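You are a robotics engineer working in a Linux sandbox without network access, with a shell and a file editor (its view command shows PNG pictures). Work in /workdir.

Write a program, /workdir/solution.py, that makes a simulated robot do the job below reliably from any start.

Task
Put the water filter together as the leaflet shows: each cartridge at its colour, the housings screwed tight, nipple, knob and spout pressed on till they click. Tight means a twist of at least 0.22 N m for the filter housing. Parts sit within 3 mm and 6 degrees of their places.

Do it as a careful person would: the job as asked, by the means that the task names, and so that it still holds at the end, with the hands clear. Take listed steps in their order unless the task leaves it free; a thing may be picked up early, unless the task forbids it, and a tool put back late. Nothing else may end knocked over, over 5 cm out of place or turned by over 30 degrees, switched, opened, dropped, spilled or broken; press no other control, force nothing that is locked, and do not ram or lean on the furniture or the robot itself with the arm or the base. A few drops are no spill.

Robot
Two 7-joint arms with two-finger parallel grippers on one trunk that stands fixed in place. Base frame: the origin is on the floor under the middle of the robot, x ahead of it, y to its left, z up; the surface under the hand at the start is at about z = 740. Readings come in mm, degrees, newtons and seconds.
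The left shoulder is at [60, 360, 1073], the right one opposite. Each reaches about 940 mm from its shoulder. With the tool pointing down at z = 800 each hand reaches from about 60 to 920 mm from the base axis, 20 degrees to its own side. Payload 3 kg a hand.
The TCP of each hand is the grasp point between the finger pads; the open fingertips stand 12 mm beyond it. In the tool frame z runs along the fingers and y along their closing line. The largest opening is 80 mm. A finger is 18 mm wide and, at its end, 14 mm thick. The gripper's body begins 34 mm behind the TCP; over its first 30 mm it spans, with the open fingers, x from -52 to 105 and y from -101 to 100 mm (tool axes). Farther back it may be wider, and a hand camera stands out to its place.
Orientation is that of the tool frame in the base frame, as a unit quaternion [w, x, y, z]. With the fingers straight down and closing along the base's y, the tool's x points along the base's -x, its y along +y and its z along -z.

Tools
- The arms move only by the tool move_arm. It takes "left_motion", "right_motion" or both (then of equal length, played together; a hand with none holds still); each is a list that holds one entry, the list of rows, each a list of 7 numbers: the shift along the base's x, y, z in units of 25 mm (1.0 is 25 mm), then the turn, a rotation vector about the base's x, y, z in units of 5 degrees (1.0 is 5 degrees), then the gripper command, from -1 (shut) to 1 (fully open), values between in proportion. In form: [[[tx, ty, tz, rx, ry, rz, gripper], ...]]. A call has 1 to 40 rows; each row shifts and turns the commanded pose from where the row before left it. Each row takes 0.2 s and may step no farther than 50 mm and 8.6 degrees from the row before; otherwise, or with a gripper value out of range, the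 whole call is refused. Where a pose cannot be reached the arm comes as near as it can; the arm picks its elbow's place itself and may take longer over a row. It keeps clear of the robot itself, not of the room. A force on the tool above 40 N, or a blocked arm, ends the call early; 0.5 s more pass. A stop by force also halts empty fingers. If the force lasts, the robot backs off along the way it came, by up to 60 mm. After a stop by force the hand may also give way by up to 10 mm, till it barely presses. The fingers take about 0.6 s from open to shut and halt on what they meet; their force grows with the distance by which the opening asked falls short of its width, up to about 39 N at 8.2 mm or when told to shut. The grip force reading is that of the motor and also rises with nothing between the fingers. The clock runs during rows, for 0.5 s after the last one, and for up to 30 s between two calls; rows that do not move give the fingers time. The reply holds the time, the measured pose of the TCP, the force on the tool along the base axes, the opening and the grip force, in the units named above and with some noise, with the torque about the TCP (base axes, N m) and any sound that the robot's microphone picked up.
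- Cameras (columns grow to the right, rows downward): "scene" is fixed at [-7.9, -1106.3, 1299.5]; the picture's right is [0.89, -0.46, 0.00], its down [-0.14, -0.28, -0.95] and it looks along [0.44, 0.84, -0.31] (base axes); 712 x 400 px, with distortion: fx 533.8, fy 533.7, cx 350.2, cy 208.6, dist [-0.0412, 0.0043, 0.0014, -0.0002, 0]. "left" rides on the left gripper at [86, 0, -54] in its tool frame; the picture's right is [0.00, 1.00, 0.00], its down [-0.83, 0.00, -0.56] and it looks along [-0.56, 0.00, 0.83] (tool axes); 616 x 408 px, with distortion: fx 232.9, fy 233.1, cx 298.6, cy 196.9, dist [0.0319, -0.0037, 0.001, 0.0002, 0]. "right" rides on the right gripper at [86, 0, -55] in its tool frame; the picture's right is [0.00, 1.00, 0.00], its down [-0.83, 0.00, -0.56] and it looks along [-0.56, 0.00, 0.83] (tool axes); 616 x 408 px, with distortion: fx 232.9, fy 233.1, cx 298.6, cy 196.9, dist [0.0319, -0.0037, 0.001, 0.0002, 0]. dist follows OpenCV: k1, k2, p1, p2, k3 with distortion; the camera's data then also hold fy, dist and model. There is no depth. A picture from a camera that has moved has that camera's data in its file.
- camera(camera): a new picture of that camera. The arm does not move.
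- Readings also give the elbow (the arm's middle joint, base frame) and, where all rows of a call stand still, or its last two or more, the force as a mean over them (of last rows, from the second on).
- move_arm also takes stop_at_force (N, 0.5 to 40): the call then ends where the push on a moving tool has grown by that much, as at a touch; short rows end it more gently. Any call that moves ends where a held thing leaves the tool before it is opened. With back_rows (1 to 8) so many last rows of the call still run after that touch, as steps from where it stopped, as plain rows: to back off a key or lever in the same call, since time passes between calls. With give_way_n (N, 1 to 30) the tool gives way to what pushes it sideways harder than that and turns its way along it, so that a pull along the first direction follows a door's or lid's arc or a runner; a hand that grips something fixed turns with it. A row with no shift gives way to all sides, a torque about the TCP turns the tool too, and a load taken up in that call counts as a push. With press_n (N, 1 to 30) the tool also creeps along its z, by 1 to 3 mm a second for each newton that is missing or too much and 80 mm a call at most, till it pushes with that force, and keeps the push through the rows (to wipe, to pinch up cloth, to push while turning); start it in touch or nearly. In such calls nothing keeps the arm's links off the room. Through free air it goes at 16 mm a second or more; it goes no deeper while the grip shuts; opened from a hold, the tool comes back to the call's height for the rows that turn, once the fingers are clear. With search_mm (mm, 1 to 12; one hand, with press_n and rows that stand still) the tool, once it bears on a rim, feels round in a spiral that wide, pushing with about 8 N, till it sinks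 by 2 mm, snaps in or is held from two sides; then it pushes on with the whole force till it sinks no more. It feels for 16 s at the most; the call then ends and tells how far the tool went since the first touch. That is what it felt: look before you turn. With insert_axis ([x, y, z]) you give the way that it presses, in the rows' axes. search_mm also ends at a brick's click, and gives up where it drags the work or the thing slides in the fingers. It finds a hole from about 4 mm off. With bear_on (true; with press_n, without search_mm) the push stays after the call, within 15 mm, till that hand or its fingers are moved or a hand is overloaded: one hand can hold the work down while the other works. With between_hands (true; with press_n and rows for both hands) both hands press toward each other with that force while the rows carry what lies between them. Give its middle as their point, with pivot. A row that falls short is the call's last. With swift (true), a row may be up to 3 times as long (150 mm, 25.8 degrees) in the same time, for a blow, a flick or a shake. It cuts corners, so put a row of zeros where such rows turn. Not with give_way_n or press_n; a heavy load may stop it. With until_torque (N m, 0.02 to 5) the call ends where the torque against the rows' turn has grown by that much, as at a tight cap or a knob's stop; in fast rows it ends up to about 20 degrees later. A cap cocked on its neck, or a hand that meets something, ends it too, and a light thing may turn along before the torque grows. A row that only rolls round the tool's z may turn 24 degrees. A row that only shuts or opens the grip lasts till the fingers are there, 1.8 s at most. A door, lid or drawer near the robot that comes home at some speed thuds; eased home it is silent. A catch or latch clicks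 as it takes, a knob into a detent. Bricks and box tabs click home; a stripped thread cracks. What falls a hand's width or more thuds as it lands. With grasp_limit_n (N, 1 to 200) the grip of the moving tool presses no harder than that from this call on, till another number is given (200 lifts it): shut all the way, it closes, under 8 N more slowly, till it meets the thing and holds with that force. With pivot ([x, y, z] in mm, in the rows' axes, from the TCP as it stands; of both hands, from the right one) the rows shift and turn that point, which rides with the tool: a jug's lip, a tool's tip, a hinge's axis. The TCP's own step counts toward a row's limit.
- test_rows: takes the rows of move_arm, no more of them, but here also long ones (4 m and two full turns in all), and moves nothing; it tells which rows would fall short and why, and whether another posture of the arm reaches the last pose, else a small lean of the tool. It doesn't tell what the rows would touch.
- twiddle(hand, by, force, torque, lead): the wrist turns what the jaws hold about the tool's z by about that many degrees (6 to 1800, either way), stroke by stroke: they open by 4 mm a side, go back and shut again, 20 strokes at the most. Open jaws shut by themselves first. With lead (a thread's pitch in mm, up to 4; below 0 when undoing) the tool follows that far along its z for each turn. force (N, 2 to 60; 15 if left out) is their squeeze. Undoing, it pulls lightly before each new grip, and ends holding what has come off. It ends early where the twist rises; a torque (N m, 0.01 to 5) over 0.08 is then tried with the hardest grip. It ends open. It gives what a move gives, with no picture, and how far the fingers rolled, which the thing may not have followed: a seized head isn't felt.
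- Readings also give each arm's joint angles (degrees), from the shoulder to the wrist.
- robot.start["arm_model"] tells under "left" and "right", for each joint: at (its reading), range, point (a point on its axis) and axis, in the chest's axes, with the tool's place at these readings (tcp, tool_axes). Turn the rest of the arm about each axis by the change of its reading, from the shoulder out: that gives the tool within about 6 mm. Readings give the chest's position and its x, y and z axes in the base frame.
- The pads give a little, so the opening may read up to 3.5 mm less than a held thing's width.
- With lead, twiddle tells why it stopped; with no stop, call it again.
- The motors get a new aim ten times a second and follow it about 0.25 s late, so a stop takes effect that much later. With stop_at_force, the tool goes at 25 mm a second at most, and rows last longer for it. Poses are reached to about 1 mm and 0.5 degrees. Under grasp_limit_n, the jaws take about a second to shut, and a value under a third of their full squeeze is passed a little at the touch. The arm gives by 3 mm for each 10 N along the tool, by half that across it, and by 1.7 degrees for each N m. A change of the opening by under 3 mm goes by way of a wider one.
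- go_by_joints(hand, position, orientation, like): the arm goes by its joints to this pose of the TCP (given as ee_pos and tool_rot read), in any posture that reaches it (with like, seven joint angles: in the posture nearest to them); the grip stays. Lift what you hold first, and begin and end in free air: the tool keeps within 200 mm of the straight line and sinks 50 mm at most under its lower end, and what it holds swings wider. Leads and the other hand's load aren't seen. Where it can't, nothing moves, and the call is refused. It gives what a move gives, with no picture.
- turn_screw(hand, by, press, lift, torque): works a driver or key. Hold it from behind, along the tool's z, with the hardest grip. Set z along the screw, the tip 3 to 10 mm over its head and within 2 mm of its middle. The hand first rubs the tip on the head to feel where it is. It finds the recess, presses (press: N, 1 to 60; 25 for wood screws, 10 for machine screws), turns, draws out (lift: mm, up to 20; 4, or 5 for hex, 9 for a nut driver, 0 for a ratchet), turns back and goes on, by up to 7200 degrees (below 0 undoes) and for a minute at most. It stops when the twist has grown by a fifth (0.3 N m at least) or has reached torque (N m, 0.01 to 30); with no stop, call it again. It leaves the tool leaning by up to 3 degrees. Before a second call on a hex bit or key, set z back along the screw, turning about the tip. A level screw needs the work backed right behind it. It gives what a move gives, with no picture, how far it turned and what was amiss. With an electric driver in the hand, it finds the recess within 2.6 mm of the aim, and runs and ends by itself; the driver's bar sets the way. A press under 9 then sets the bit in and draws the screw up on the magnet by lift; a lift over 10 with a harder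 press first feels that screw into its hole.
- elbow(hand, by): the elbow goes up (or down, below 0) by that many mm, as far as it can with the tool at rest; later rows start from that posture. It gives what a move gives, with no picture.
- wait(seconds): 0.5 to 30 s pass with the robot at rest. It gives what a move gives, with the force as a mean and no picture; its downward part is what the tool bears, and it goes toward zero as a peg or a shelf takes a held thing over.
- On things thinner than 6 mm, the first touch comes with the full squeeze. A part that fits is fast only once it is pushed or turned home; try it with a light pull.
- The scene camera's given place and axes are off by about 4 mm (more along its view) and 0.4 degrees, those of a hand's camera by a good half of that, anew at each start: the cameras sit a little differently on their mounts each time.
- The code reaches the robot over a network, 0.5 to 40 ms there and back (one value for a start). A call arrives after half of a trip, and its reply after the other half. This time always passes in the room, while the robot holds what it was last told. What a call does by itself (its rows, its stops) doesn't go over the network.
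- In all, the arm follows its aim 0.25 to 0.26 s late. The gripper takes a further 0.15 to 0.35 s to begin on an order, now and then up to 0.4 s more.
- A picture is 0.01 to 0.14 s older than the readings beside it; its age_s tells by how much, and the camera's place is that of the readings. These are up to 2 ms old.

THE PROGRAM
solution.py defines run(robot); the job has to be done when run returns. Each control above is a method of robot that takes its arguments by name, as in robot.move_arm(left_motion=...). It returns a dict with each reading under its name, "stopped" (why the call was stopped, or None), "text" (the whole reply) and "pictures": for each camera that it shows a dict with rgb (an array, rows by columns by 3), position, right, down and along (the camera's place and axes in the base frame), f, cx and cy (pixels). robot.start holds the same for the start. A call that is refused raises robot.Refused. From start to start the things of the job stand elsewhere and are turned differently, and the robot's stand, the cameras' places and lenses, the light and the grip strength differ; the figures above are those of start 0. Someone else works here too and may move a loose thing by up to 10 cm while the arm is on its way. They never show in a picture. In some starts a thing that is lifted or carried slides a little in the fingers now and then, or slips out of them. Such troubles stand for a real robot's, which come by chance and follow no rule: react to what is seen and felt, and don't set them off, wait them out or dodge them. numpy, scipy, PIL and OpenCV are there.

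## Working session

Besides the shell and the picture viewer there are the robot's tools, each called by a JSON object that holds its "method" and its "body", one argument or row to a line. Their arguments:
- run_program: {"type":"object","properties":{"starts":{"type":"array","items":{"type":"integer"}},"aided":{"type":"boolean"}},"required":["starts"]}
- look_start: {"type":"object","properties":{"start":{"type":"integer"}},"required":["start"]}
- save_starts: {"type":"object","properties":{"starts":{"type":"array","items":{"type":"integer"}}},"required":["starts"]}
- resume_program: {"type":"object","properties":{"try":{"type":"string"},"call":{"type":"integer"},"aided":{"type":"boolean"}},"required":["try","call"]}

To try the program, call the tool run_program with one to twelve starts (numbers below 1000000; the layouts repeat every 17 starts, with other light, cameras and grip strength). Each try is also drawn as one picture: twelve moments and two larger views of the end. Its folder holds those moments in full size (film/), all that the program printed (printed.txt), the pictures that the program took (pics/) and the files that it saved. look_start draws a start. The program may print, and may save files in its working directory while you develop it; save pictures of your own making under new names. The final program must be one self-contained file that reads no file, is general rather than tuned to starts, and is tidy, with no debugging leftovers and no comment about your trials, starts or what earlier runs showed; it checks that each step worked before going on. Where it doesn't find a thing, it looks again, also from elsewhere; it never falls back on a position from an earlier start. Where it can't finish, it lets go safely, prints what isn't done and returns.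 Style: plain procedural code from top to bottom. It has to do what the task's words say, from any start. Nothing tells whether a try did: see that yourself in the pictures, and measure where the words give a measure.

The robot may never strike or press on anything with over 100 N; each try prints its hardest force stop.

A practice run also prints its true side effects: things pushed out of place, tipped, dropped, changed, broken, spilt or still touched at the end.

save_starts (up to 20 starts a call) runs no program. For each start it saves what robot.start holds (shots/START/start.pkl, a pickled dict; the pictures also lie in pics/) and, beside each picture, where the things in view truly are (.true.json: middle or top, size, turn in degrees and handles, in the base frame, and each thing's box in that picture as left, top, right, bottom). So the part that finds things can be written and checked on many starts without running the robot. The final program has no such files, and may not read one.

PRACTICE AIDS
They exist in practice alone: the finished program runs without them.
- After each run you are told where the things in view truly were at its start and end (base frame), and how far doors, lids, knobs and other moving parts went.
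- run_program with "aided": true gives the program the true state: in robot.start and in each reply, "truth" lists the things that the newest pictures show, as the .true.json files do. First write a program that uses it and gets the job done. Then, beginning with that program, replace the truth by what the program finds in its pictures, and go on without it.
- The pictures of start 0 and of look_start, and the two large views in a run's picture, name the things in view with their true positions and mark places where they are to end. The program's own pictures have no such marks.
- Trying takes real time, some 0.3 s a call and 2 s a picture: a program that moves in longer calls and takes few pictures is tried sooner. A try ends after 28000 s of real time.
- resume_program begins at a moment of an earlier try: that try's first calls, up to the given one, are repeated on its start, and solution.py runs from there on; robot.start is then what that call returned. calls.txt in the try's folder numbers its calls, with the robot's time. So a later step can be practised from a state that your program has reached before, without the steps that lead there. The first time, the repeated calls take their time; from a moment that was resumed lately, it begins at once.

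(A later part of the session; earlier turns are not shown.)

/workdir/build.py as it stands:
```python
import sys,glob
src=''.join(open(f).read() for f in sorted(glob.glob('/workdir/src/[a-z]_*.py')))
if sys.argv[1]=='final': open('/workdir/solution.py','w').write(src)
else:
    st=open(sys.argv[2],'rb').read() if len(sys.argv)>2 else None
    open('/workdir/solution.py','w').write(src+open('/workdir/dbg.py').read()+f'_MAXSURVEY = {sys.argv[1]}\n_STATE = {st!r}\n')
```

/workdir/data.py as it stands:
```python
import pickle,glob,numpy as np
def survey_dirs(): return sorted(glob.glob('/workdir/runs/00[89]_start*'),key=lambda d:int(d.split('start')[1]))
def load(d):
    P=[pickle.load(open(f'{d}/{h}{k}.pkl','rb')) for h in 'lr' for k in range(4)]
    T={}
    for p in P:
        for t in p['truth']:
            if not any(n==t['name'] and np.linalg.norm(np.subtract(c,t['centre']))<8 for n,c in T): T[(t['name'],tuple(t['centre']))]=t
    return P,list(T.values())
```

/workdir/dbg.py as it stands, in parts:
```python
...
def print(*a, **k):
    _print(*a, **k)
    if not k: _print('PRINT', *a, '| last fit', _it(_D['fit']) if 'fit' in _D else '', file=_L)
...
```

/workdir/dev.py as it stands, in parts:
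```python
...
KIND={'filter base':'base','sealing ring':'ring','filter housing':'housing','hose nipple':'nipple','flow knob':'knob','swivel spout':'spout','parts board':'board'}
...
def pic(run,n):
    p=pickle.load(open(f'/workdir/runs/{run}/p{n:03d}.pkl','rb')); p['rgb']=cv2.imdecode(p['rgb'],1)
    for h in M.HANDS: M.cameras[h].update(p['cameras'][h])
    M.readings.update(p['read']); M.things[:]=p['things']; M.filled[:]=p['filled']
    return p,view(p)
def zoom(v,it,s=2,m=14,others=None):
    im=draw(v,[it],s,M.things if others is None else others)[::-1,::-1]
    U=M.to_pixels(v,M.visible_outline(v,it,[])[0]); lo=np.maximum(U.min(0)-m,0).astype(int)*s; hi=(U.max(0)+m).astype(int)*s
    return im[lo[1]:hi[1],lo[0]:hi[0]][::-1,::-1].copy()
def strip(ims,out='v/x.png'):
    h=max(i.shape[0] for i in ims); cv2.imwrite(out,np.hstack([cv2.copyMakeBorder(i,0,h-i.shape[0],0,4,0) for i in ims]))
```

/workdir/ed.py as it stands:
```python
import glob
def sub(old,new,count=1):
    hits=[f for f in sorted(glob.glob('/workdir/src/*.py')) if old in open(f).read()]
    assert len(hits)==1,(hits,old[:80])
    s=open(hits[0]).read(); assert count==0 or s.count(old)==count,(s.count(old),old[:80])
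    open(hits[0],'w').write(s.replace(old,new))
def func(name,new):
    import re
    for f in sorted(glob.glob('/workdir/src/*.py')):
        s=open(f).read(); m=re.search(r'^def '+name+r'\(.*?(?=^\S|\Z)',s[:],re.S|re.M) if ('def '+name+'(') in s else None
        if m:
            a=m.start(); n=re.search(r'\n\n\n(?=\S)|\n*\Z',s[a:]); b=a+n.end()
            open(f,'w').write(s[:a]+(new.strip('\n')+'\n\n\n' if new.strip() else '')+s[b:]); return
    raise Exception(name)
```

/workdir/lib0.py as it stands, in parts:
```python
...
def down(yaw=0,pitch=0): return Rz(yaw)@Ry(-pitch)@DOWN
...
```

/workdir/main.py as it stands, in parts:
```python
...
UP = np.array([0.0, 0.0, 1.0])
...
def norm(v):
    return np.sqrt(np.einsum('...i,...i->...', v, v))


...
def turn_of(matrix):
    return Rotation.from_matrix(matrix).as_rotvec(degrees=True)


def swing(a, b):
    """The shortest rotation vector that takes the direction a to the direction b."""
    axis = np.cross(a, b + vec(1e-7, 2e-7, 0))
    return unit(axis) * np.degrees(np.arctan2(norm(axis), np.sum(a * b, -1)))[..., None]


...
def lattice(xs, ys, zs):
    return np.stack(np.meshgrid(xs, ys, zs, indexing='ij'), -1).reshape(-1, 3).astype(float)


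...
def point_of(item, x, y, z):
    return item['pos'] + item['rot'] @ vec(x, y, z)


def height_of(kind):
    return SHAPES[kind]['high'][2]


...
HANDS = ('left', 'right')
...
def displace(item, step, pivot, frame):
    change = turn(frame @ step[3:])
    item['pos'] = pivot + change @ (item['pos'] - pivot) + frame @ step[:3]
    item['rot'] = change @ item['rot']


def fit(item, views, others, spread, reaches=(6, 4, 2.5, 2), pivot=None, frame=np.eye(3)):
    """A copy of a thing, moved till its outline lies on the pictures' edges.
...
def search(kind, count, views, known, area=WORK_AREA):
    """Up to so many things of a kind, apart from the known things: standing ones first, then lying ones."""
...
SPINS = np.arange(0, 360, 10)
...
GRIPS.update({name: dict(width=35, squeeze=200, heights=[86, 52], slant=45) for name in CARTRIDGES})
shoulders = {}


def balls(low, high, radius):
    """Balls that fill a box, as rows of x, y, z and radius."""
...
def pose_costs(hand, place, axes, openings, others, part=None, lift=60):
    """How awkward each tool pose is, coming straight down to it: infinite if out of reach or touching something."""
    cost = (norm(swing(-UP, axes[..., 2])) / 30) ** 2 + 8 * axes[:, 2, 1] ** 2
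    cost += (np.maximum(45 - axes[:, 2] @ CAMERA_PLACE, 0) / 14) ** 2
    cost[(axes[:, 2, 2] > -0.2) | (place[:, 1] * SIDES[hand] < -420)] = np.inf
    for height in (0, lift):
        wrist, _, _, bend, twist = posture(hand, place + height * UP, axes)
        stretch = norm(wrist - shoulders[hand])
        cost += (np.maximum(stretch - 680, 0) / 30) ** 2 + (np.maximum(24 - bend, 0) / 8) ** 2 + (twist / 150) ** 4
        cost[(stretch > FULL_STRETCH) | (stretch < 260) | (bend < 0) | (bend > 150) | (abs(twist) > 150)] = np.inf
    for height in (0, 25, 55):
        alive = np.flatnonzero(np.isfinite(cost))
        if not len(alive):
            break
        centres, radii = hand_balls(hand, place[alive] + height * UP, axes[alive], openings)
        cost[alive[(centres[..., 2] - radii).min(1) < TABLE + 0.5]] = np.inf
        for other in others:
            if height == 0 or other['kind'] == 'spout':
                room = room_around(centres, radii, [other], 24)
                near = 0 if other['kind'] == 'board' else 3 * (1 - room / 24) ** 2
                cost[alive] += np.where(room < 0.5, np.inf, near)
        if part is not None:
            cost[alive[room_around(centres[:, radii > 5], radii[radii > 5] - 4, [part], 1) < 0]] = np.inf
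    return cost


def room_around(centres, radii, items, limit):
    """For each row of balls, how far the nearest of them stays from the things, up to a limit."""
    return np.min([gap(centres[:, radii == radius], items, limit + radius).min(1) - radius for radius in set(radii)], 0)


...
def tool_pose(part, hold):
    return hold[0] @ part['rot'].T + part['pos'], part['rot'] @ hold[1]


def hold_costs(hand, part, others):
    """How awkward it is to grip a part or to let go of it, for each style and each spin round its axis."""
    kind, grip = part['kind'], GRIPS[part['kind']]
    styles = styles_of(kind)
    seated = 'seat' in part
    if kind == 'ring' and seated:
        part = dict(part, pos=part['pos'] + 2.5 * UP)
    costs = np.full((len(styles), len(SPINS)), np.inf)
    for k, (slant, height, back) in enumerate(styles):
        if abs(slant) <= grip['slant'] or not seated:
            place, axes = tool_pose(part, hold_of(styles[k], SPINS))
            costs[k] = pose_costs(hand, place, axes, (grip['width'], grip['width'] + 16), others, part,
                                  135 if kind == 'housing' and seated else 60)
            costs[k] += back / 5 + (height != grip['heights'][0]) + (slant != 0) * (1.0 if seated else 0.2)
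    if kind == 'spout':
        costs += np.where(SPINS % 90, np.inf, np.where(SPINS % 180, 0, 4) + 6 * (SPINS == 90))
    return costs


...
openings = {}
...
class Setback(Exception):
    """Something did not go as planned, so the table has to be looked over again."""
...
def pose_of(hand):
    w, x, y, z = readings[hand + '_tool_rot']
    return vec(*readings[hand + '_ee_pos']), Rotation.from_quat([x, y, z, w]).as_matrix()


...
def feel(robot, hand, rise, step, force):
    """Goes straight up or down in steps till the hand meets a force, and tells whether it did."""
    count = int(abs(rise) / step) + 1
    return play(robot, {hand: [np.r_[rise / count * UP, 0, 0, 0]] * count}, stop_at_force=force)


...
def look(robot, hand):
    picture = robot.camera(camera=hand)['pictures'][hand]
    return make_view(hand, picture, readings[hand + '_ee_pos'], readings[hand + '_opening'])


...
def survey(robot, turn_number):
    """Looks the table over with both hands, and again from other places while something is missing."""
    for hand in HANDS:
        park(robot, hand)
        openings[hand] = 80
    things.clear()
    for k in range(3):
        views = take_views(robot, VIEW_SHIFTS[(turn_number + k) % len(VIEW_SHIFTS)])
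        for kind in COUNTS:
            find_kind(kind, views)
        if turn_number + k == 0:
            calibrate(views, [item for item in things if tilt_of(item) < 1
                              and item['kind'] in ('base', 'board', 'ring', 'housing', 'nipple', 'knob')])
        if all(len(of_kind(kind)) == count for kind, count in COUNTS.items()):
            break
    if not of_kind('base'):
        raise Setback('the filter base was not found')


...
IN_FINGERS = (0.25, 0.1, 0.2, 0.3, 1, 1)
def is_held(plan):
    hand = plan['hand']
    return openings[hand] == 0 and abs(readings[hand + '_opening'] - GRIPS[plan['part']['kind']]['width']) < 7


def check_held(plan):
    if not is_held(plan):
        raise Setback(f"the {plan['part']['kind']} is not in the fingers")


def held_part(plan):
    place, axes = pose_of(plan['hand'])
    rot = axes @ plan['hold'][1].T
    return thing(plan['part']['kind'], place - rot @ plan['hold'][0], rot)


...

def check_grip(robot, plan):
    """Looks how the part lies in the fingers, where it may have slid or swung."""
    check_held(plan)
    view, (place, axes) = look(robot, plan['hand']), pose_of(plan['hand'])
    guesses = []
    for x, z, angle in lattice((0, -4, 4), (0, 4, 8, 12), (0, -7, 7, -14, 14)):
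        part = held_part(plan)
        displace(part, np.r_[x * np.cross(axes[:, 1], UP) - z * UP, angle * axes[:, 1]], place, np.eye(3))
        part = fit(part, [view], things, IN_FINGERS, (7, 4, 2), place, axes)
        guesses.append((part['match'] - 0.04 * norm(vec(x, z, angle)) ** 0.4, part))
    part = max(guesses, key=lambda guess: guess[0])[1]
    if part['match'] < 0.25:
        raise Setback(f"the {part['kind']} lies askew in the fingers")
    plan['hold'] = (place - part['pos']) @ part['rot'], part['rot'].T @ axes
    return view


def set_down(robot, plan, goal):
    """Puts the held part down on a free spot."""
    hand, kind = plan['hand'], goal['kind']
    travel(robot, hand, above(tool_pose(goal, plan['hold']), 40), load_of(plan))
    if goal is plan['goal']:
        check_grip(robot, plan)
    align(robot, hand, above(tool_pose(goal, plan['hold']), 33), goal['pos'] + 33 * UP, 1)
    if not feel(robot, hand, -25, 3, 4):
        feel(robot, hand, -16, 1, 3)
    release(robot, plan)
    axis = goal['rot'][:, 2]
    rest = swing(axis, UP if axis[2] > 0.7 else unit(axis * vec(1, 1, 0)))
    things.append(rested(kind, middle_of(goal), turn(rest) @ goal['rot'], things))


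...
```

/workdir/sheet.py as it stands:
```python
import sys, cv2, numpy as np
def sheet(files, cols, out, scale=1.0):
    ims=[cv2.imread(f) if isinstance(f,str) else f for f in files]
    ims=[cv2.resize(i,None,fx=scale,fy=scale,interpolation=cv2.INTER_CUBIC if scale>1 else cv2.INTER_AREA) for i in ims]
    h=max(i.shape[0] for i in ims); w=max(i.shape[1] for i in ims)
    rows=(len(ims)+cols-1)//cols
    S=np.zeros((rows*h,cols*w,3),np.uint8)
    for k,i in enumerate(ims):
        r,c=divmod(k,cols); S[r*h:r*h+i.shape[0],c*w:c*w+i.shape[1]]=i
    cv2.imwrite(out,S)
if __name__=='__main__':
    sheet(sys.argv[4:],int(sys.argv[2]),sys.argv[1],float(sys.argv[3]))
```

```bash
cd /workdir && ls runs | tail -15; ls runs/015_start1 | head -5; ls runs/015_start1/film; grep -n "CARRY\|PRINT" runs/015_start1/log.txt | cut -c1-200; cat t10.py; cat top.py; ls
```

```text
011_start1
011_start14
011_start9
012_start1
013_start0
014_start10
014_start6
015_start1
015_start12
015_start14
015_start2
015_start3
015_start4
015_start7
015_start9
calls.txt
film
film.png
log.txt
p001.pkl
00_0s.png
01_44s.png
02_70s.png
03_99s.png
04_129s.png
05_166s.png
06_248s.png
07_364s.png
08_503s.png
09_667s.png
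10_835s.png
11_1010s.png
16:CARRY #14 real61 ring left c4.1 h10 [621 497 767] lean0 yaw-78 -> [574 70 783] lean0 yaw-78 ('ring', -87.0, 25.0, 32.0)
38:CARRY #30 real104 ring left c6.1 h13 [606 410 769] lean0 yaw-40 -> [748 70 785] lean0 yaw-44 ('ring', 87.0, 25.0, 32.0)
61:CARRY #47 real136 ring left c6.3 h13 [591 323 769] lean0 yaw-35 -> [661 71 785] lean0 yaw-33 ('ring', 0.0, 25.0, 32.0)
81:CARRY #61 real173 sediment cartridge left c0.0 h86 [677 324 834] lean0 yaw-60 -> [574 70 872] lean0 yaw-58 ('sediment cartridge', -87.0, 25.0, 46.0)
101:CARRY #75 real211 ceramic cartridge left c0.0 h86 [722 431 834] lean0 yaw-56 -> [748 70 872] lean0 yaw-56 ('ceramic cartridge', 87.0, 25.0, 46.0)
121:CARRY #89 real266 carbon cartridge left c16.3 h86 [794 558 758] lean15 yaw75 -> [590 195 826] lean75 yaw80 
139:CARRY #104 real304 carbon cartridge left c0.0 h86 [590 195 826] lean0 yaw-47 -> [661 70 872] lean0 yaw-44 ('carbon cartridge', 0.0, 25.0, 46.0)
160:CARRY #119 real352 housing right c1.2 h117 [754 -319 864] lean0 yaw47 -> [661 70 894] lean0 yaw47 ('housing', 0.0, 25.0, 37.0)
200:CARRY #151 real491 housing right c1.3 h117 [716 -206 865] lean0 yaw16 -> [574 72 894] lean0 yaw28 ('housing', -87.0, 25.0, 37.0)
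240:CARRY #183 real666 housing right c27.3 h11 [838 -107 768] lean20 yaw64 -> [718 -158 776] lean10 yaw-45 
257:CARRY #197 real720 housing right c15.7 h117 [793 -233 776] lean15 yaw135 -> [590 195 857] lean75 yaw150 
274:CARRY #211 real747 housing left c1.2 h117 [590 195 857] lean0 yaw-47 -> [748 72 894] lean0 yaw-45 ('housing', 87.0, 25.0, 37.0)
309:CARRY #238 real837 nipple left c8.6 h17 [627 -113 765] lean30 yaw-142 -> [554 3 789] lean30 yaw-163 ('nipple', -105.0, -45.0, 32.0)
335:CARRY #257 real905 knob left c23.4 h17 [530 -122 760] lean15 yaw-1 -> [692 -136 770] lean55 yaw-172 
358:CARRY #276 real941 knob right c8.4 h15 [690 -135 763] lean15 yaw173 -> [704 1 787] lean15 yaw104 ('knob', 45.0, -45.0, 32.0)
380:CARRY #292 real972 spout right c10.2 h151 [645 -305 899] lean15 yaw81 -> [768 2 923] lean15 yaw179 ('spout', 108.0, -45.0, 32.0)
386:PRINT Looking again: the hand touched something on its way to the spout | last fit spout [649.9 -304.3 748.7] t1.7 m0.72 s0.8 sure0.62 err[0.5 0.1 0.4] truetilt2 yaw-99.0
402:CARRY #310 real998 spout right c10.2 h151 [645 -305 900] lean15 yaw80 -> [769 0 923] lean15 yaw179 ('spout', 108.0, -45.0, 32.0)
409:PRINT Looking again: the hand touched something on its way to the spout | last fit spout [649.7 -303.5 748.7] t1.8 m0.72 s0.8 sure0.63 err[0.3 0.6 0.4] truetilt2 yaw-99.0
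425:CARRY #329 real1027 spout right c10.2 h151 [645 -304 900] lean15 yaw81 -> [768 0 923] lean15 yaw179 ('spout', 108.0, -45.0, 32.0)
433:PRINT Looking again: the hand touched something on its way to the spout | last fit spout [649.8 -304.2 748.9] t1.8 m0.73 s0.8 sure0.72 err[0.3 0.3 0.5] truetilt2 yaw-99.0
449:CARRY #349 real1058 spout right c10.2 h151 [644 -305 900] lean15 yaw81 -> [768 1 923] lean15 yaw179 ('spout', 108.0, -45.0, 32.0)
456:PRINT Looking again: the hand touched something on its way to the spout | last fit spout [649.8 -304.3 748.6] t1.8 m0.74 s0.8 sure0.71 err[0.3 0.1 0.2] truetilt2 yaw-99.0
472:CARRY #368 real1090 spout right c10.1 h151 [645 -304 899] lean14 yaw81 -> [768 0 923] lean15 yaw179 ('spout', 108.0, -45.0, 32.0)
480:PRINT Looking again: the hand touched something on its way to the spout | last fit spout [649.7 -300.4 748.6] t1.9 m0.71 s0.8 sure0.61 err[0.1 2.2 0.2] truetilt2 yaw-99.0
496:CARRY #388 real1123 spout right c10.2 h151 [644 -305 900] lean15 yaw80 -> [769 0 923] lean15 yaw179 ('spout', 108.0, -45.0, 32.0)
503:PRINT Looking again: the hand touched something on its way to the spout | last fit spout [650.0 -302.8 749.0] t2.0 m0.73 s0.8 sure0.66 err[0.2 0.7 0.5] truetilt2 yaw-99.0
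506:PRINT Not done: spout | last fit spout [650.0 -302.8 749.0] t2.0 m0.73 s0.8 sure0.66 err[0.2 0.7 0.5] truetilt2 yaw-99.0
from dev import *
def steps(base):
    def seat(k,x,y,z): return dict(M.thing(k,M.point_of(base,x,y,M.DECK+z),base['rot']),seat=(x,y,z))
    return [[seat('ring',*b,0) for b in M.BOSSES],[seat(k,*b,14) for k,b in zip(M.CARTRIDGES,M.BOSSES)],[seat('housing',*b,5) for b in M.BOSSES]]+[[seat(k,x,y,0)] for k,(x,y,_) in M.PINS.items()]
def d(h,pose):
    s=M.steer(h,pose); w,_,_,b,t=M.posture(h,*pose)
    return f"{np.round(s[:3]).astype(int).tolist()} lean{np.hypot(*s[3:5]):.0f} yaw{s[5]:.0f}"
for s in map(int,sys.argv[1].split(',')):
    things=pickle.load(open(f'v/known{s}.pkl','rb')); base=things[0]; line=f'{s}: base {base["pos"][:2].round()} {M.heading(base["rot"][:,0]):.0f} '; T=0
    for seats in steps(base):
        for _ in range(8):
            if not seats: break
            t0=time.time(); p=M.plan_step(seats,things); dt=time.time()-t0; T+=dt
            if p is None: line+=f'\n   NO PLAN {seats[0]["kind"]} {dt:.0f}s\n'; break
            a,b=M.tool_pose(p['part'],p['hold']),M.tool_pose(p['goal'],p['hold'])
            if 'seat' in p['goal'] and p['cost']<7 and M.norm(M.swing(-M.UP,b[1][:,2]))<5 and len(sys.argv)<3: line+=f"{p['part']['kind'][:2]}{p['hand'][0].upper()}{p['cost']:.0f} "
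            else: line+=f"\n   {p['part']['kind'][:7]} {p['hand'][0]} c{p['cost']:.1f} {dt:.0f}s t{M.tilt_of(p['part']):.0f} h{p['hold'][0][2]:.0f} {d(p['hand'],a)} -> {d(p['hand'],b)} t{M.tilt_of(p['goal']):.0f} {'seat' if 'seat' in p['goal'] else ''} "
            things=[t for t in things if t is not p['loose']]; g=p['goal']
            if 'seat' in g: seats=[x for x in seats if x['seat']!=g['seat']]
            else:
                ax=g['rot'][:,2]; tgt=M.UP if ax[2]>.7 else M.unit(ax*[1,1,0]); g=M.rested(g['kind'],M.middle_of(g),M.turn(M.swing(ax,tgt))@g['rot'],things)
            things.append(g)
    print(line,f'{T:.0f}s',flush=True)
from dev import *
def top(things,hands=(),s=1.0):
    im=np.full((int(800*s),int(1600*s),3),255,np.uint8)
    px=lambda p:(int((800-p[1])*s),int((1100-p[0])*s))
    G=M.lattice(1100-np.arange(800*s)/s,800-np.arange(1600*s)/s,[0]).reshape(im.shape[0],im.shape[1],3)
    for z,c in ((744,225),(752,200),(758,170),(780,140),(830,100),(915,40)):
        im[M.gap(G+[0,0,z],things,1)<0]=c
    for h,pose in hands:
        cs,rs=M.hand_balls(h,pose[0][None],pose[1][None],(60,))
        for c,r in zip(cs[0],rs): cv2.circle(im,px(c),int(r*s),(0,0,255),1)
    return im
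if __name__=='__main__':
    th=pickle.load(open(f'v/known{sys.argv[1]}.pkl','rb'))
    for t in th: print(t['kind'],t['pos'],t['rot'][:,2])
    cv2.imwrite('v/top.png',top(th,s=.7))
ba.py
build.py
cam.py
crop.py
data.py
dbg.py
dev.py
ed.py
lib0.py
main.py
pics
runs
sheet.py
shots
solution.py
src
start0
t1.py
t10.py
t11.py
t12.py
t13.py
t2.py
t3.py
t4.py
t5.py
t6.py
t7.py
t8.py
t9.py
top.py
v
```

View /workdir/start0/pics/000_scene.png

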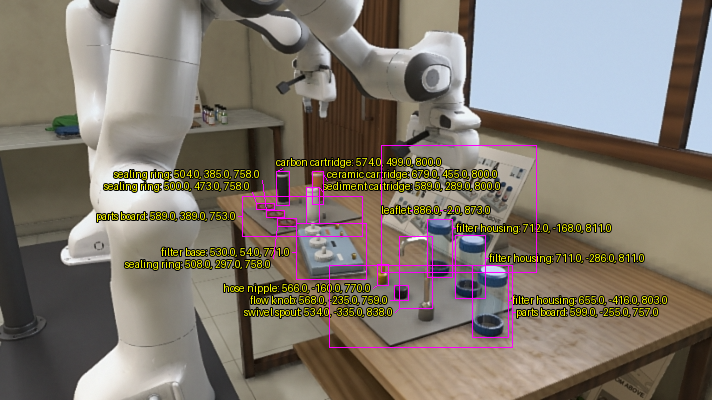

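```bash
cd /workdir && cat > inh.py <<'EOF'
import re,sys,glob
for f in sorted(glob.glob(f'runs/{sys.argv[1]}*/log.txt')):
    n=0
    for l in open(f):
        if l.startswith('CARRY'): c=l.split(); c=' '.join(c[3:4])+' '+' '.join(re.findall(r'(?:h\d+|lean\d+)',l))
        m=re.search(r'pic (\d+)',l)
        if m: pic=m.group(1)
        if l.startswith(' inhand'):
            n+=1
            v=[list(map(float,x.split())) for x in re.findall(r'\[(.*?)\]',l)]; mm=float(re.search(r' m([\d.]+)',l).group(1))
            if max(map(abs,v[0]))>1.6 or max(map(abs,v[1]))>2.2 or (len(v)>2 and max(map(abs,v[2]))>1.6) or mm<.55: print(f.split('/')[1],pic,c,l.strip()[7:])
    print(f,n)
EOF
python3 inh.py 015; python3 - <<'EOF'
import pickle
p=pickle.load(open('/workdir/runs/015_start4/p076.pkl','rb'))
print([t for t in p['truth'] if 'housing' in t['name']][0])
EOF
grep -h "left the tool" -B3 runs/015_start*/log.txt | cut -c1-220
```

```text
015_start1 25 carbon h86 lean15 lean75 shift[-0.3 0.0 -0.4] turn[0.0 0.7 0.1] m0.93 err[0.5 0.1 -1.9] truetilt180 yaw-64.0
015_start1 38 housing h11 lean20 lean10 shift[-0.8 -0.0 -0.5] turn[-0.0 -3.0 0.5] m0.76 err[-1.9 2.8 3.6] truetilt91 yaw45.0
015_start1 46 nipple h17 lean30 lean30 shift[0.1 0.0 0.0] turn[-0.0 -0.1 -0.3] m0.54 err[-0.4 0.2 0.3] truetilt1 yaw59.0
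015_start1 50 knob h17 lean15 lean55 shift[-3.5 0.2 2.0] turn[0.1 -2.1 0.6] m0.82 err[-0.0 -0.3 -4.8] truetilt16 yaw-126.0
runs/015_start1/log.txt 18
015_start12 10 ring h10 lean0 lean0 shift[1.5 -0.2 0.9] turn[1.0 -0.1 0.1] m0.46 err[0.3 -0.7 1.0] truetilt5 yaw-92.0
015_start12 44 nipple h17 lean30 lean30 shift[-0.3 -0.0 -0.4] turn[0.0 0.5 0.2] m0.38 err[-0.5 0.3 -0.6] truetilt0 yaw-91.0
015_start12 48 knob h15 lean11 lean15 shift[0.1 0.0 0.2] turn[0.1 13.9 -0.3] m0.59 err[-0.2 -0.8 -0.9] truetilt5 yaw51.0
runs/015_start12/log.txt 16
015_start14 27 sediment h86 lean15 lean75 shift[-3.8 0.0 4.2] turn[-0.0 13.6 0.2] m0.86 err[9.7 6.0 -3.4] truetilt179 yaw102.0
runs/015_start14/log.txt 18
015_start2 22 carbon h86 lean15 lean75 shift[-0.1 0.0 -0.1] turn[-0.0 0.1 -0.3] m0.94 err[-0.6 -0.8 -1.7] truetilt0 yaw-146.0
runs/015_start2/log.txt 18
015_start3 36 housing h117 lean18 lean75 shift[0.3 0.0 0.2] turn[0.0 0.8 0.0] m0.83 err[0.1 0.4 -1.9] truetilt1 yaw-110.0
runs/015_start3/log.txt 16
015_start4 50 housing h117 lean21 lean75 shift[-7.3 0.0 5.1] turn[-0.0 7.1 -0.2] m0.90 err[-1.5 -11.9 -9.9] truetilt1 yaw179.0
015_start4 65 housing h63 lean0 lean20 shift[0.3 -0.0 0.2] turn[0.0 -1.3 -0.1] m0.84 err[-1.0 0.9 2.4] truetilt90 yaw90.0
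runs/015_start4/log.txt 17
015_start7 32 housing h117 lean15 lean75 shift[-3.7 -0.0 1.3] turn[0.0 0.5 0.2] m0.70 err[1.3 0.4 -3.8] truetilt1 yaw30.0
runs/015_start7/log.txt 16
015_start9 13 ring h13 lean0 lean0 shift[-0.1 -0.1 -0.4] turn[0.3 -4.7 0.3] m0.56 err[1.2 1.3 -1.0] truetilt3 yaw-66.0
015_start9 25 carbon h86 lean15 lean75 shift[-0.4 0.0 -0.5] turn[0.0 3.1 0.1] m0.78 err[-0.1 -0.6 -1.4] truetilt3 yaw2.0
015_start9 51 nipple h17 lean15 lean15 shift[-0.2 0.0 -0.2] turn[0.1 -0.2 -0.2] m0.53 err[0.4 0.1 -0.2] truetilt0 yaw157.0
runs/015_start9/log.txt 16
{'name': 'filter housing', 'centre': [682.0, 77.0, 840.0], 'size': [55.0, 55.0, 126.0], 'yaw': -122.0, 'tilt': 0, 'foot_top_z': [777.0, 903.0]}
    #105 t194 l 2  p[701.7 619.6 826.1] F[-0 1 0] o50.9 j[-14 43 -9 92 8 45 -64] e1246 
    #106 t196 l 1 grasp=200 p[701.7 619.6 826.1] F[0 0 0] o35.7 j[-14 43 -9 92 8 45 -64] e1246 
    #107 t198 l 9 stop_=10 p[701.4 619.8 859.1] F[0 -1 -1] o35.7 j[-14 40 -9 93 8 48 -64] e1262 
    #108 t201 l 20  p[686.5 353.6 1000.9] F[0 -3 0] o0.0 j[3 17 -2 106 1 56 -40] e1349 heard: thud | stopped in row 13 (left hand): the held thing left the tool
PRINT Looking again: a move was stopped: stopped in row 13 (left hand): the held thing left the tool; the commanded pose is now the measured one | last fit carbon  [702.2 620.0 739.5] t0.5 m0.82 s0.8 sure0.65 err[0.9 -0.
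--
    #174 t413 r 2  p[677.4 -474.7 767.7] F[0 -1 -1] o70.0 j[-29 43 16 107 7 33 -100] e1253 
    #175 t415 r 1 grasp=200 p[677.4 -474.7 767.6] F[-0 -0 -1] o53.1 j[-29 43 16 107 7 33 -100] e1253 
    #176 t417 r 9 stop_=10 p[677.2 -474.6 800.9] F[0 -0 -1] o53.1 j[-29 38 17 109 7 35 -100] e1270 
    #177 t420 r 20  p[569.3 -201.1 962.7] F[-0 2 1] o0.0 j[13 25 20 105 -42 92 -31] e1327 heard: thud | stopped in row 15 (right hand): the held thing left the tool
PRINT Looking again: a move was stopped: stopped in row 15 (right hand): the held thing left the tool; the commanded pose is now the measured one | last fit knob [595.3 -173.2 748.1] t0.0 m0.99 s0.3 sure0.92 err[0.3 -0.2
--
    #403 t1096 r 2  p[564.1 -279.8 900.2] F[-1 -0 -0] o27.7 j[56 13 -46 136 16 35 -181] e1366 
    #404 t1097 r 1 grasp=200 p[564.2 -279.8 900.3] F[1 -0 -1] o10.9 j[56 13 -46 136 16 35 -181] e1366 
    #405 t1099 r 9 stop_=10 p[564.4 -279.3 932.5] F[1 -0 -1] o10.9 j[57 8 -48 135 9 39 -176] e1379 
    #406 t1102 r 13  p[610.5 34.3 958.6] F[-0 0 -1] o0.0 j[62 33 -32 94 19 59 -160] e1303 stopped in row 11 (right hand): the held thing left the tool
PRINT Looking again: a move was stopped: stopped in row 11 (right hand): the held thing left the tool; the commanded pose is now the measured one | last fit spout [567.5 -278.9 748.9] t1.4 m0.81 s0.8 sure0.67 err[0.4 1.5
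--
    #155 t390 r 2  p[660.5 -280.3 864.4] F[1 -0 -0] o69.9 j[1 26 6 115 -5 39 -59] e1319 
    #156 t392 r 1 grasp=200 p[660.4 -280.2 864.5] F[-0 0 1] o53.4 j[1 26 6 115 -5 39 -59] e1319 
    #157 t394 r 9 stop_=10 p[660.3 -280.0 897.4] F[-1 -1 -1] o53.4 j[1 23 7 115 -4 42 -59] e1331 
    #158 t396 r 15  p[642.8 -261.4 1059.8] F[-1 3 2] o0.0 j[1 8 9 110 -1 62 -59] e1372 stopped in row 7 (right hand): the held thing left the tool
PRINT Looking again: a move was stopped: stopped in row 7 (right hand): the held thing left the tool; the commanded pose is now the measured one | last fit housing [469.1 -154.0 777.0] t0.3 m0.71 s0.5 sure0.00 err[2.0 -0
```

```bash
cd /workdir && nproc && cat > t14.py <<'EOF'
from dev import *
import re
from multiprocessing import Pool
def cases(pat):
    out=[]
    for f in sorted(glob.glob(f'runs/{pat}*/log.txt')):
        for l in open(f):
            m=re.search(r'pic (\d+)',l)
            if m: n=int(m.group(1))
            if l.startswith(' inhand') or 'askew' in l: out.append((f.split('/')[1],n))
    return out
def one(c):
    p,v=pic(*c); plan=p['plan']; place,axes=M.pose_of(plan['hand'])
    g0=M.held_part(plan)['rot']@plan['part']['rot'][2]
    R=[]
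    dirs=[M.UP]+([g0] if g0[2]<.9 else [])
    for k,d in enumerate(dirs):
      for x,z,a in M.lattice((0,-4,4),(0,4,8,12,16)[k:],(0,-7,7,-14,14)):
        if x and z: continue
        part=M.held_part(plan)
        M.displace(part,np.r_[x*np.cross(axes[:,1],g0)-z*d,a*axes[:,1]],place,np.eye(3))
        f=M.fit(part,[v],M.things,M.IN_FINGERS,(7,4,2),place,axes)
        cen=M.point_of(f,0,-28*(f['kind']=='spout'),M.height_of(f['kind'])/2)
        T=[t for t in p['truth'] if KIND.get(t['name'],t['name'])==f['kind']]
        e=min((cen-t['centre'] for t in T),key=M.norm) if T else np.zeros(3)
        R.append((k,x,z,a,f['match'],f['seen'],*e,M.turn_of(f['rot']@M.held_part(plan)['rot'].T)@axes[:,1]))
    return c,f['kind'],M.norm(M.swing(-axes[:,2],M.held_part(plan)['rot'][:,2])),np.array(R)
if __name__=='__main__':
    t=time.time()
    with Pool(int(sys.argv[2])) as P: r=P.map(one,cases(sys.argv[1]))
    pickle.dump(r,open('v/inhand.pkl','wb')); print(len(r),time.time()-t)
EOF
export OMP_NUM_THREADS=1; timeout 570 python3 t14.py 015 $(nproc)
```

```text
2
136 91.50359892845154
```

```bash
cd /workdir && cat > t15.py <<'EOF'
import pickle,numpy as np
np.set_printoptions(precision=2,suppress=True,linewidth=170)
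r=pickle.load(open('v/inhand.pkl','rb'))
for c,k,sl,R in r:
    b=R[R[:,4].argmax()]
    if b[4]-R[0,4]>.06 or R[0,4]<.5: print(c[0][4:],c[1],k[:5],round(sl),'zero',R[0,4:],'best',b)
EOF
python3 t15.py
```

```text
start1 40 housi 75 zero [ 0.65  0.2  -1.11  0.28 -0.6  -0.75] best [ 0.    4.    0.    0.    0.74  0.18  0.01 -0.5  -4.37  0.51]
start1 50 knob 75 zero [ 0.55  0.58  0.32 -0.34 -0.82 -0.93] best [ 0.    4.    0.    0.    0.85  0.62 -0.34 -0.21 -4.29  0.26]
start12 10 ring 0 zero [ 0.44  0.9   0.26 -0.74  1.   -0.09] best [ 0.   -4.    0.    0.    0.46  0.89  0.48  1.51  2.18  0.2 ]
start12 44 nippl 30 zero [ 0.38  0.6  -0.5   0.27 -0.59  0.49] best [ 0.    0.    0.    0.    0.38  0.6  -0.5   0.27 -0.59  0.49]
start12 48 knob 15 zero [ 0.47  0.51 -0.46  0.59 -0.35  0.3 ] best [ 0.    0.    0.   14.    0.59  0.54 -0.23 -0.84 -0.94 13.93]
start14 59 knob 45 zero [ 0.62  0.67  0.08  0.1  -1.52 -0.46] best [ 0.    0.    0.   -7.    0.68  0.56 -0.35  0.61 -1.67 -6.94]
start4 50 housi 75 zero [ 0.47  0.2   0.77 -0.4  -2.54 -0.7 ] best [  0.    -4.     0.   -14.     0.63   0.25   3.03  12.21   3.19 -14.27]
start4 76 housi 75 zero [  0.01   0.21 -13.49  -0.69  -2.8   -0.  ] best [ 1.    0.   12.    7.    0.43  0.29  6.97 -0.59 -1.81  8.89]
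start7 32 housi 75 zero [ 0.58  0.2   0.97  1.45  0.05 -0.27] best [ 0.    0.    4.    0.    0.7   0.18  1.34  0.42 -3.76  0.48]
start7 38 housi 75 zero [ 0.62  0.44 -0.7  -0.38 -1.48 -0.24] best [ 1.    0.    8.   14.    0.81  0.22  5.58  4.96 -0.71 14.46]
start9 51 nippl 15 zero [ 0.47  0.46  0.36  0.11 -0.22 -0.18] best [ 0.    0.    0.   -7.    0.53  0.48  0.86 -0.44 -0.37 -7.09]
```

```bash
cd /workdir && cat > t16.py <<'EOF'
from dev import *
ims=[]
for run,n,z in (('015_start4',50,0),('015_start4',76,13),('015_start7',32,0),('015_start1',50,0)):
    p,v=pic(run,n); plan=p['plan']; place,axes=M.pose_of(plan['hand'])
    part=M.held_part(plan); g0=part['rot']@plan['part']['rot'][2]
    part['pos']=part['pos']-z*g0
    f=M.fit(part,[v],M.things,M.IN_FINGERS,(7,4,2),place,axes); print(f['match'],f['seen'])
    ims.append(zoom(v,f,2,20))
strip(ims)
EOF
export OMP_NUM_THREADS=1; python3 t16.py
```

```text
0.47046966019837794 0.1987791304420171
0.5433007155164016 0.6225257484068398
0.5797797538073699 0.19514541404914146
0.5485363194494117 0.577859352642985
```

View /workdir/v/x.png

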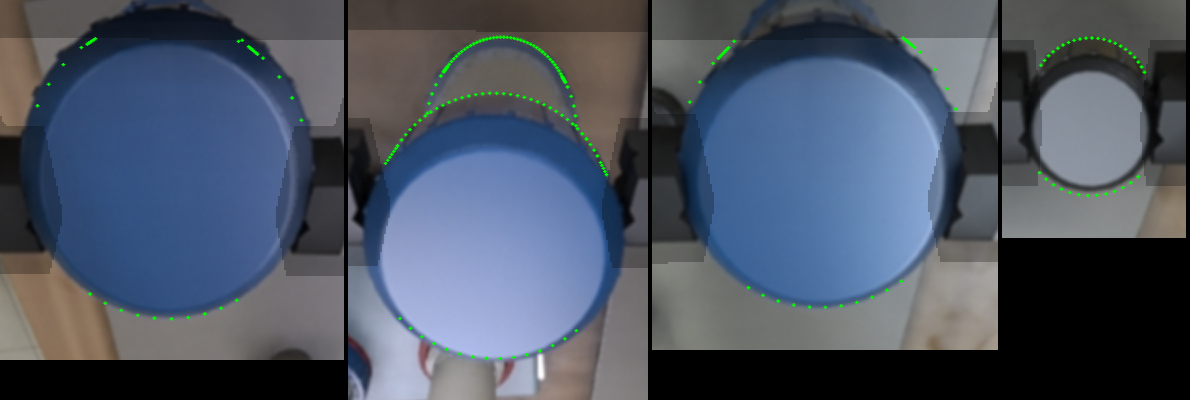

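```bash
cd /workdir && cat > e1.py <<'EOF'
from ed import *
sub("""            cost[alive[room_around(centres[:, radii > 5], radii[radii > 5] - 4, [part], 1) < 0]] = np.inf
""","""            cost[alive[room_around(centres, np.maximum(radii - 4, 1.5), [part], 1) < 0]] = np.inf
""")
sub("""    cost[(axes[:, 2, 2] > -0.2) |""","""    for failed_place, failed_axes in mishaps[hand]:
        cost += 3 * (norm(place - failed_place) < 15) * (np.einsum('hij,ij->h', axes, failed_axes) > 2.8)
    cost[(axes[:, 2, 2] > -0.2) |""")
sub("""shoulders = {}
""","""shoulders = {}
# The tool poses at which something went wrong, so that others are tried.
mishaps = {hand: [] for hand in HANDS}
""")
sub("""        costs += np.where(SPINS % 90, np.inf, np.where(SPINS % 180, 0, 4) + 6 * (SPINS == 90))
""","""        askew = abs(SPINS % 180 - 90)
        costs += np.where(askew <= 30, (askew / 15) ** 2 + 6 * (abs(SPINS - 90) < 15), np.where(askew == 90, 4, np.inf))
""")
func('check_grip','''
def check_grip(robot, plan):
    """Looks how the part lies in the fingers, where it may have swung or slid the way that was down."""
    check_held(plan)
    view, (place, axes), held = look(robot, plan['hand']), pose_of(plan['hand']), held_part(plan)
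    was_up = held['rot'] @ plan['part']['rot'][2]
    shifts = [aside * np.cross(axes[:, 1], was_up) for aside in (0, -3.5, 3.5)]
    shifts += [-drop * up for up in [UP, was_up][:1 + (was_up[2] < 0.9)] for drop in range(2, 17, 2)]
    guesses = []
    for shift in shifts:
        for angle in (0, -7, 7, -14, 14):
            part = dict(held)
            displace(part, np.r_[shift, angle * axes[:, 1]], place, np.eye(3))
            part = fit(part, [view], things, IN_FINGERS, (7, 4, 2), place, axes)
            evidence = (part['match'] - 0.3) * min(part['seen'] / 0.6, 1)
            guesses.append((evidence - 0.04 * norm(np.r_[shift, 3 * angle]) ** 0.4, part))
    part = max(guesses, key=lambda guess: guess[0])[1]
    if part['match'] < 0.25:
        raise Setback(f"the {part['kind']} lies askew in the fingers")
    plan['hold'] = (place - part['pos']) @ part['rot'], part['rot'].T @ axes
    return view
''')
sub("feel(robot, hand, -16, 1, 3)","feel(robot, hand, -22, 1, 3)")
sub("""    hand = plan['hand']
    try:
        if is_held(plan) and not is_fast""","""    hand = plan['hand']
    mishaps[hand].append(tool_pose(plan['goal' if openings[hand] == 0 else 'part'], plan['hold']))
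    try:
        if is_held(plan) and not is_fast""")
sub("""        openings[hand] = 80


def run""","""        openings[hand] = 80
        mishaps[hand].clear()


def run""")
EOF
python3 e1.py; export OMP_NUM_THREADS=1; (python3 t10.py 1,2,3,4,5,6,7,8 > v/a.txt &  python3 t10.py 9,10,11,12,13,14,15,16 > v/b.txt; wait); cat v/a.txt v/b.txt | grep -o "^[0-9]*: base [^r]*\|spout.*\|sp[LR][0-9]*\|NO PLAN.*"
```

```text
Still running in the background as job /tmp/bash_jobs.1000/b660d97bc4cf (pid 4516).
```

```bash
cat /tmp/bash_jobs.1000/b660d97bc4cf/stdout /tmp/bash_jobs.1000/b660d97bc4cf/stderr
```

```text
1: base [660.  45.] 0 
spout r c8.8 2s t1 h153 [646, -304, 901] lean16 yaw-28 -> [768, 0, 925] lean15 yaw70 t0 seat  165s
2: base [697.  86.] 141 
spout r c4.6 2s t1 h151 [671, -294, 899] lean14 yaw180 -> [641, 189, 924] lean15 yaw51 t0 seat  87s
3: base [508. 113.] 170 
spR1
4: base [650. 161.] -85 
spR1
5: base [539. -12.] -96 
spR2
6: base [662.  81.] 80 
spout l c6.5 2s t1 h157 [570, -294, 905] lean16 yaw-189 -> [726, 179, 929] lean15 yaw-20 t0 seat  55s
7: base [571.  81.] -1 
spR4
8: base [637.  44.] 88 
spout r c5.1 2s t2 h151 [520, -346, 899] lean15 yaw179 -> [685, 151, 922] lean15 yaw-2 t0 seat  82s
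9: base [476. -63.] 100 
spR3
10: base [652.   1.] -168 
spR2
11: base [683.  58.] -22 
spR5
12: base [573.  69.] -4 
spR4
13: base [518.   1.] 93 
spR2
14: base [574. 111.] -109 
spR1
15: base [717.  43.] -99 
spR2
16: base [682.  89.] -171 
spR1
```

```bash
cd /workdir && python3 build.py 9 && python3 -c "import ast;ast.parse(open('solution.py').read())"
```

```text
(no output)
```

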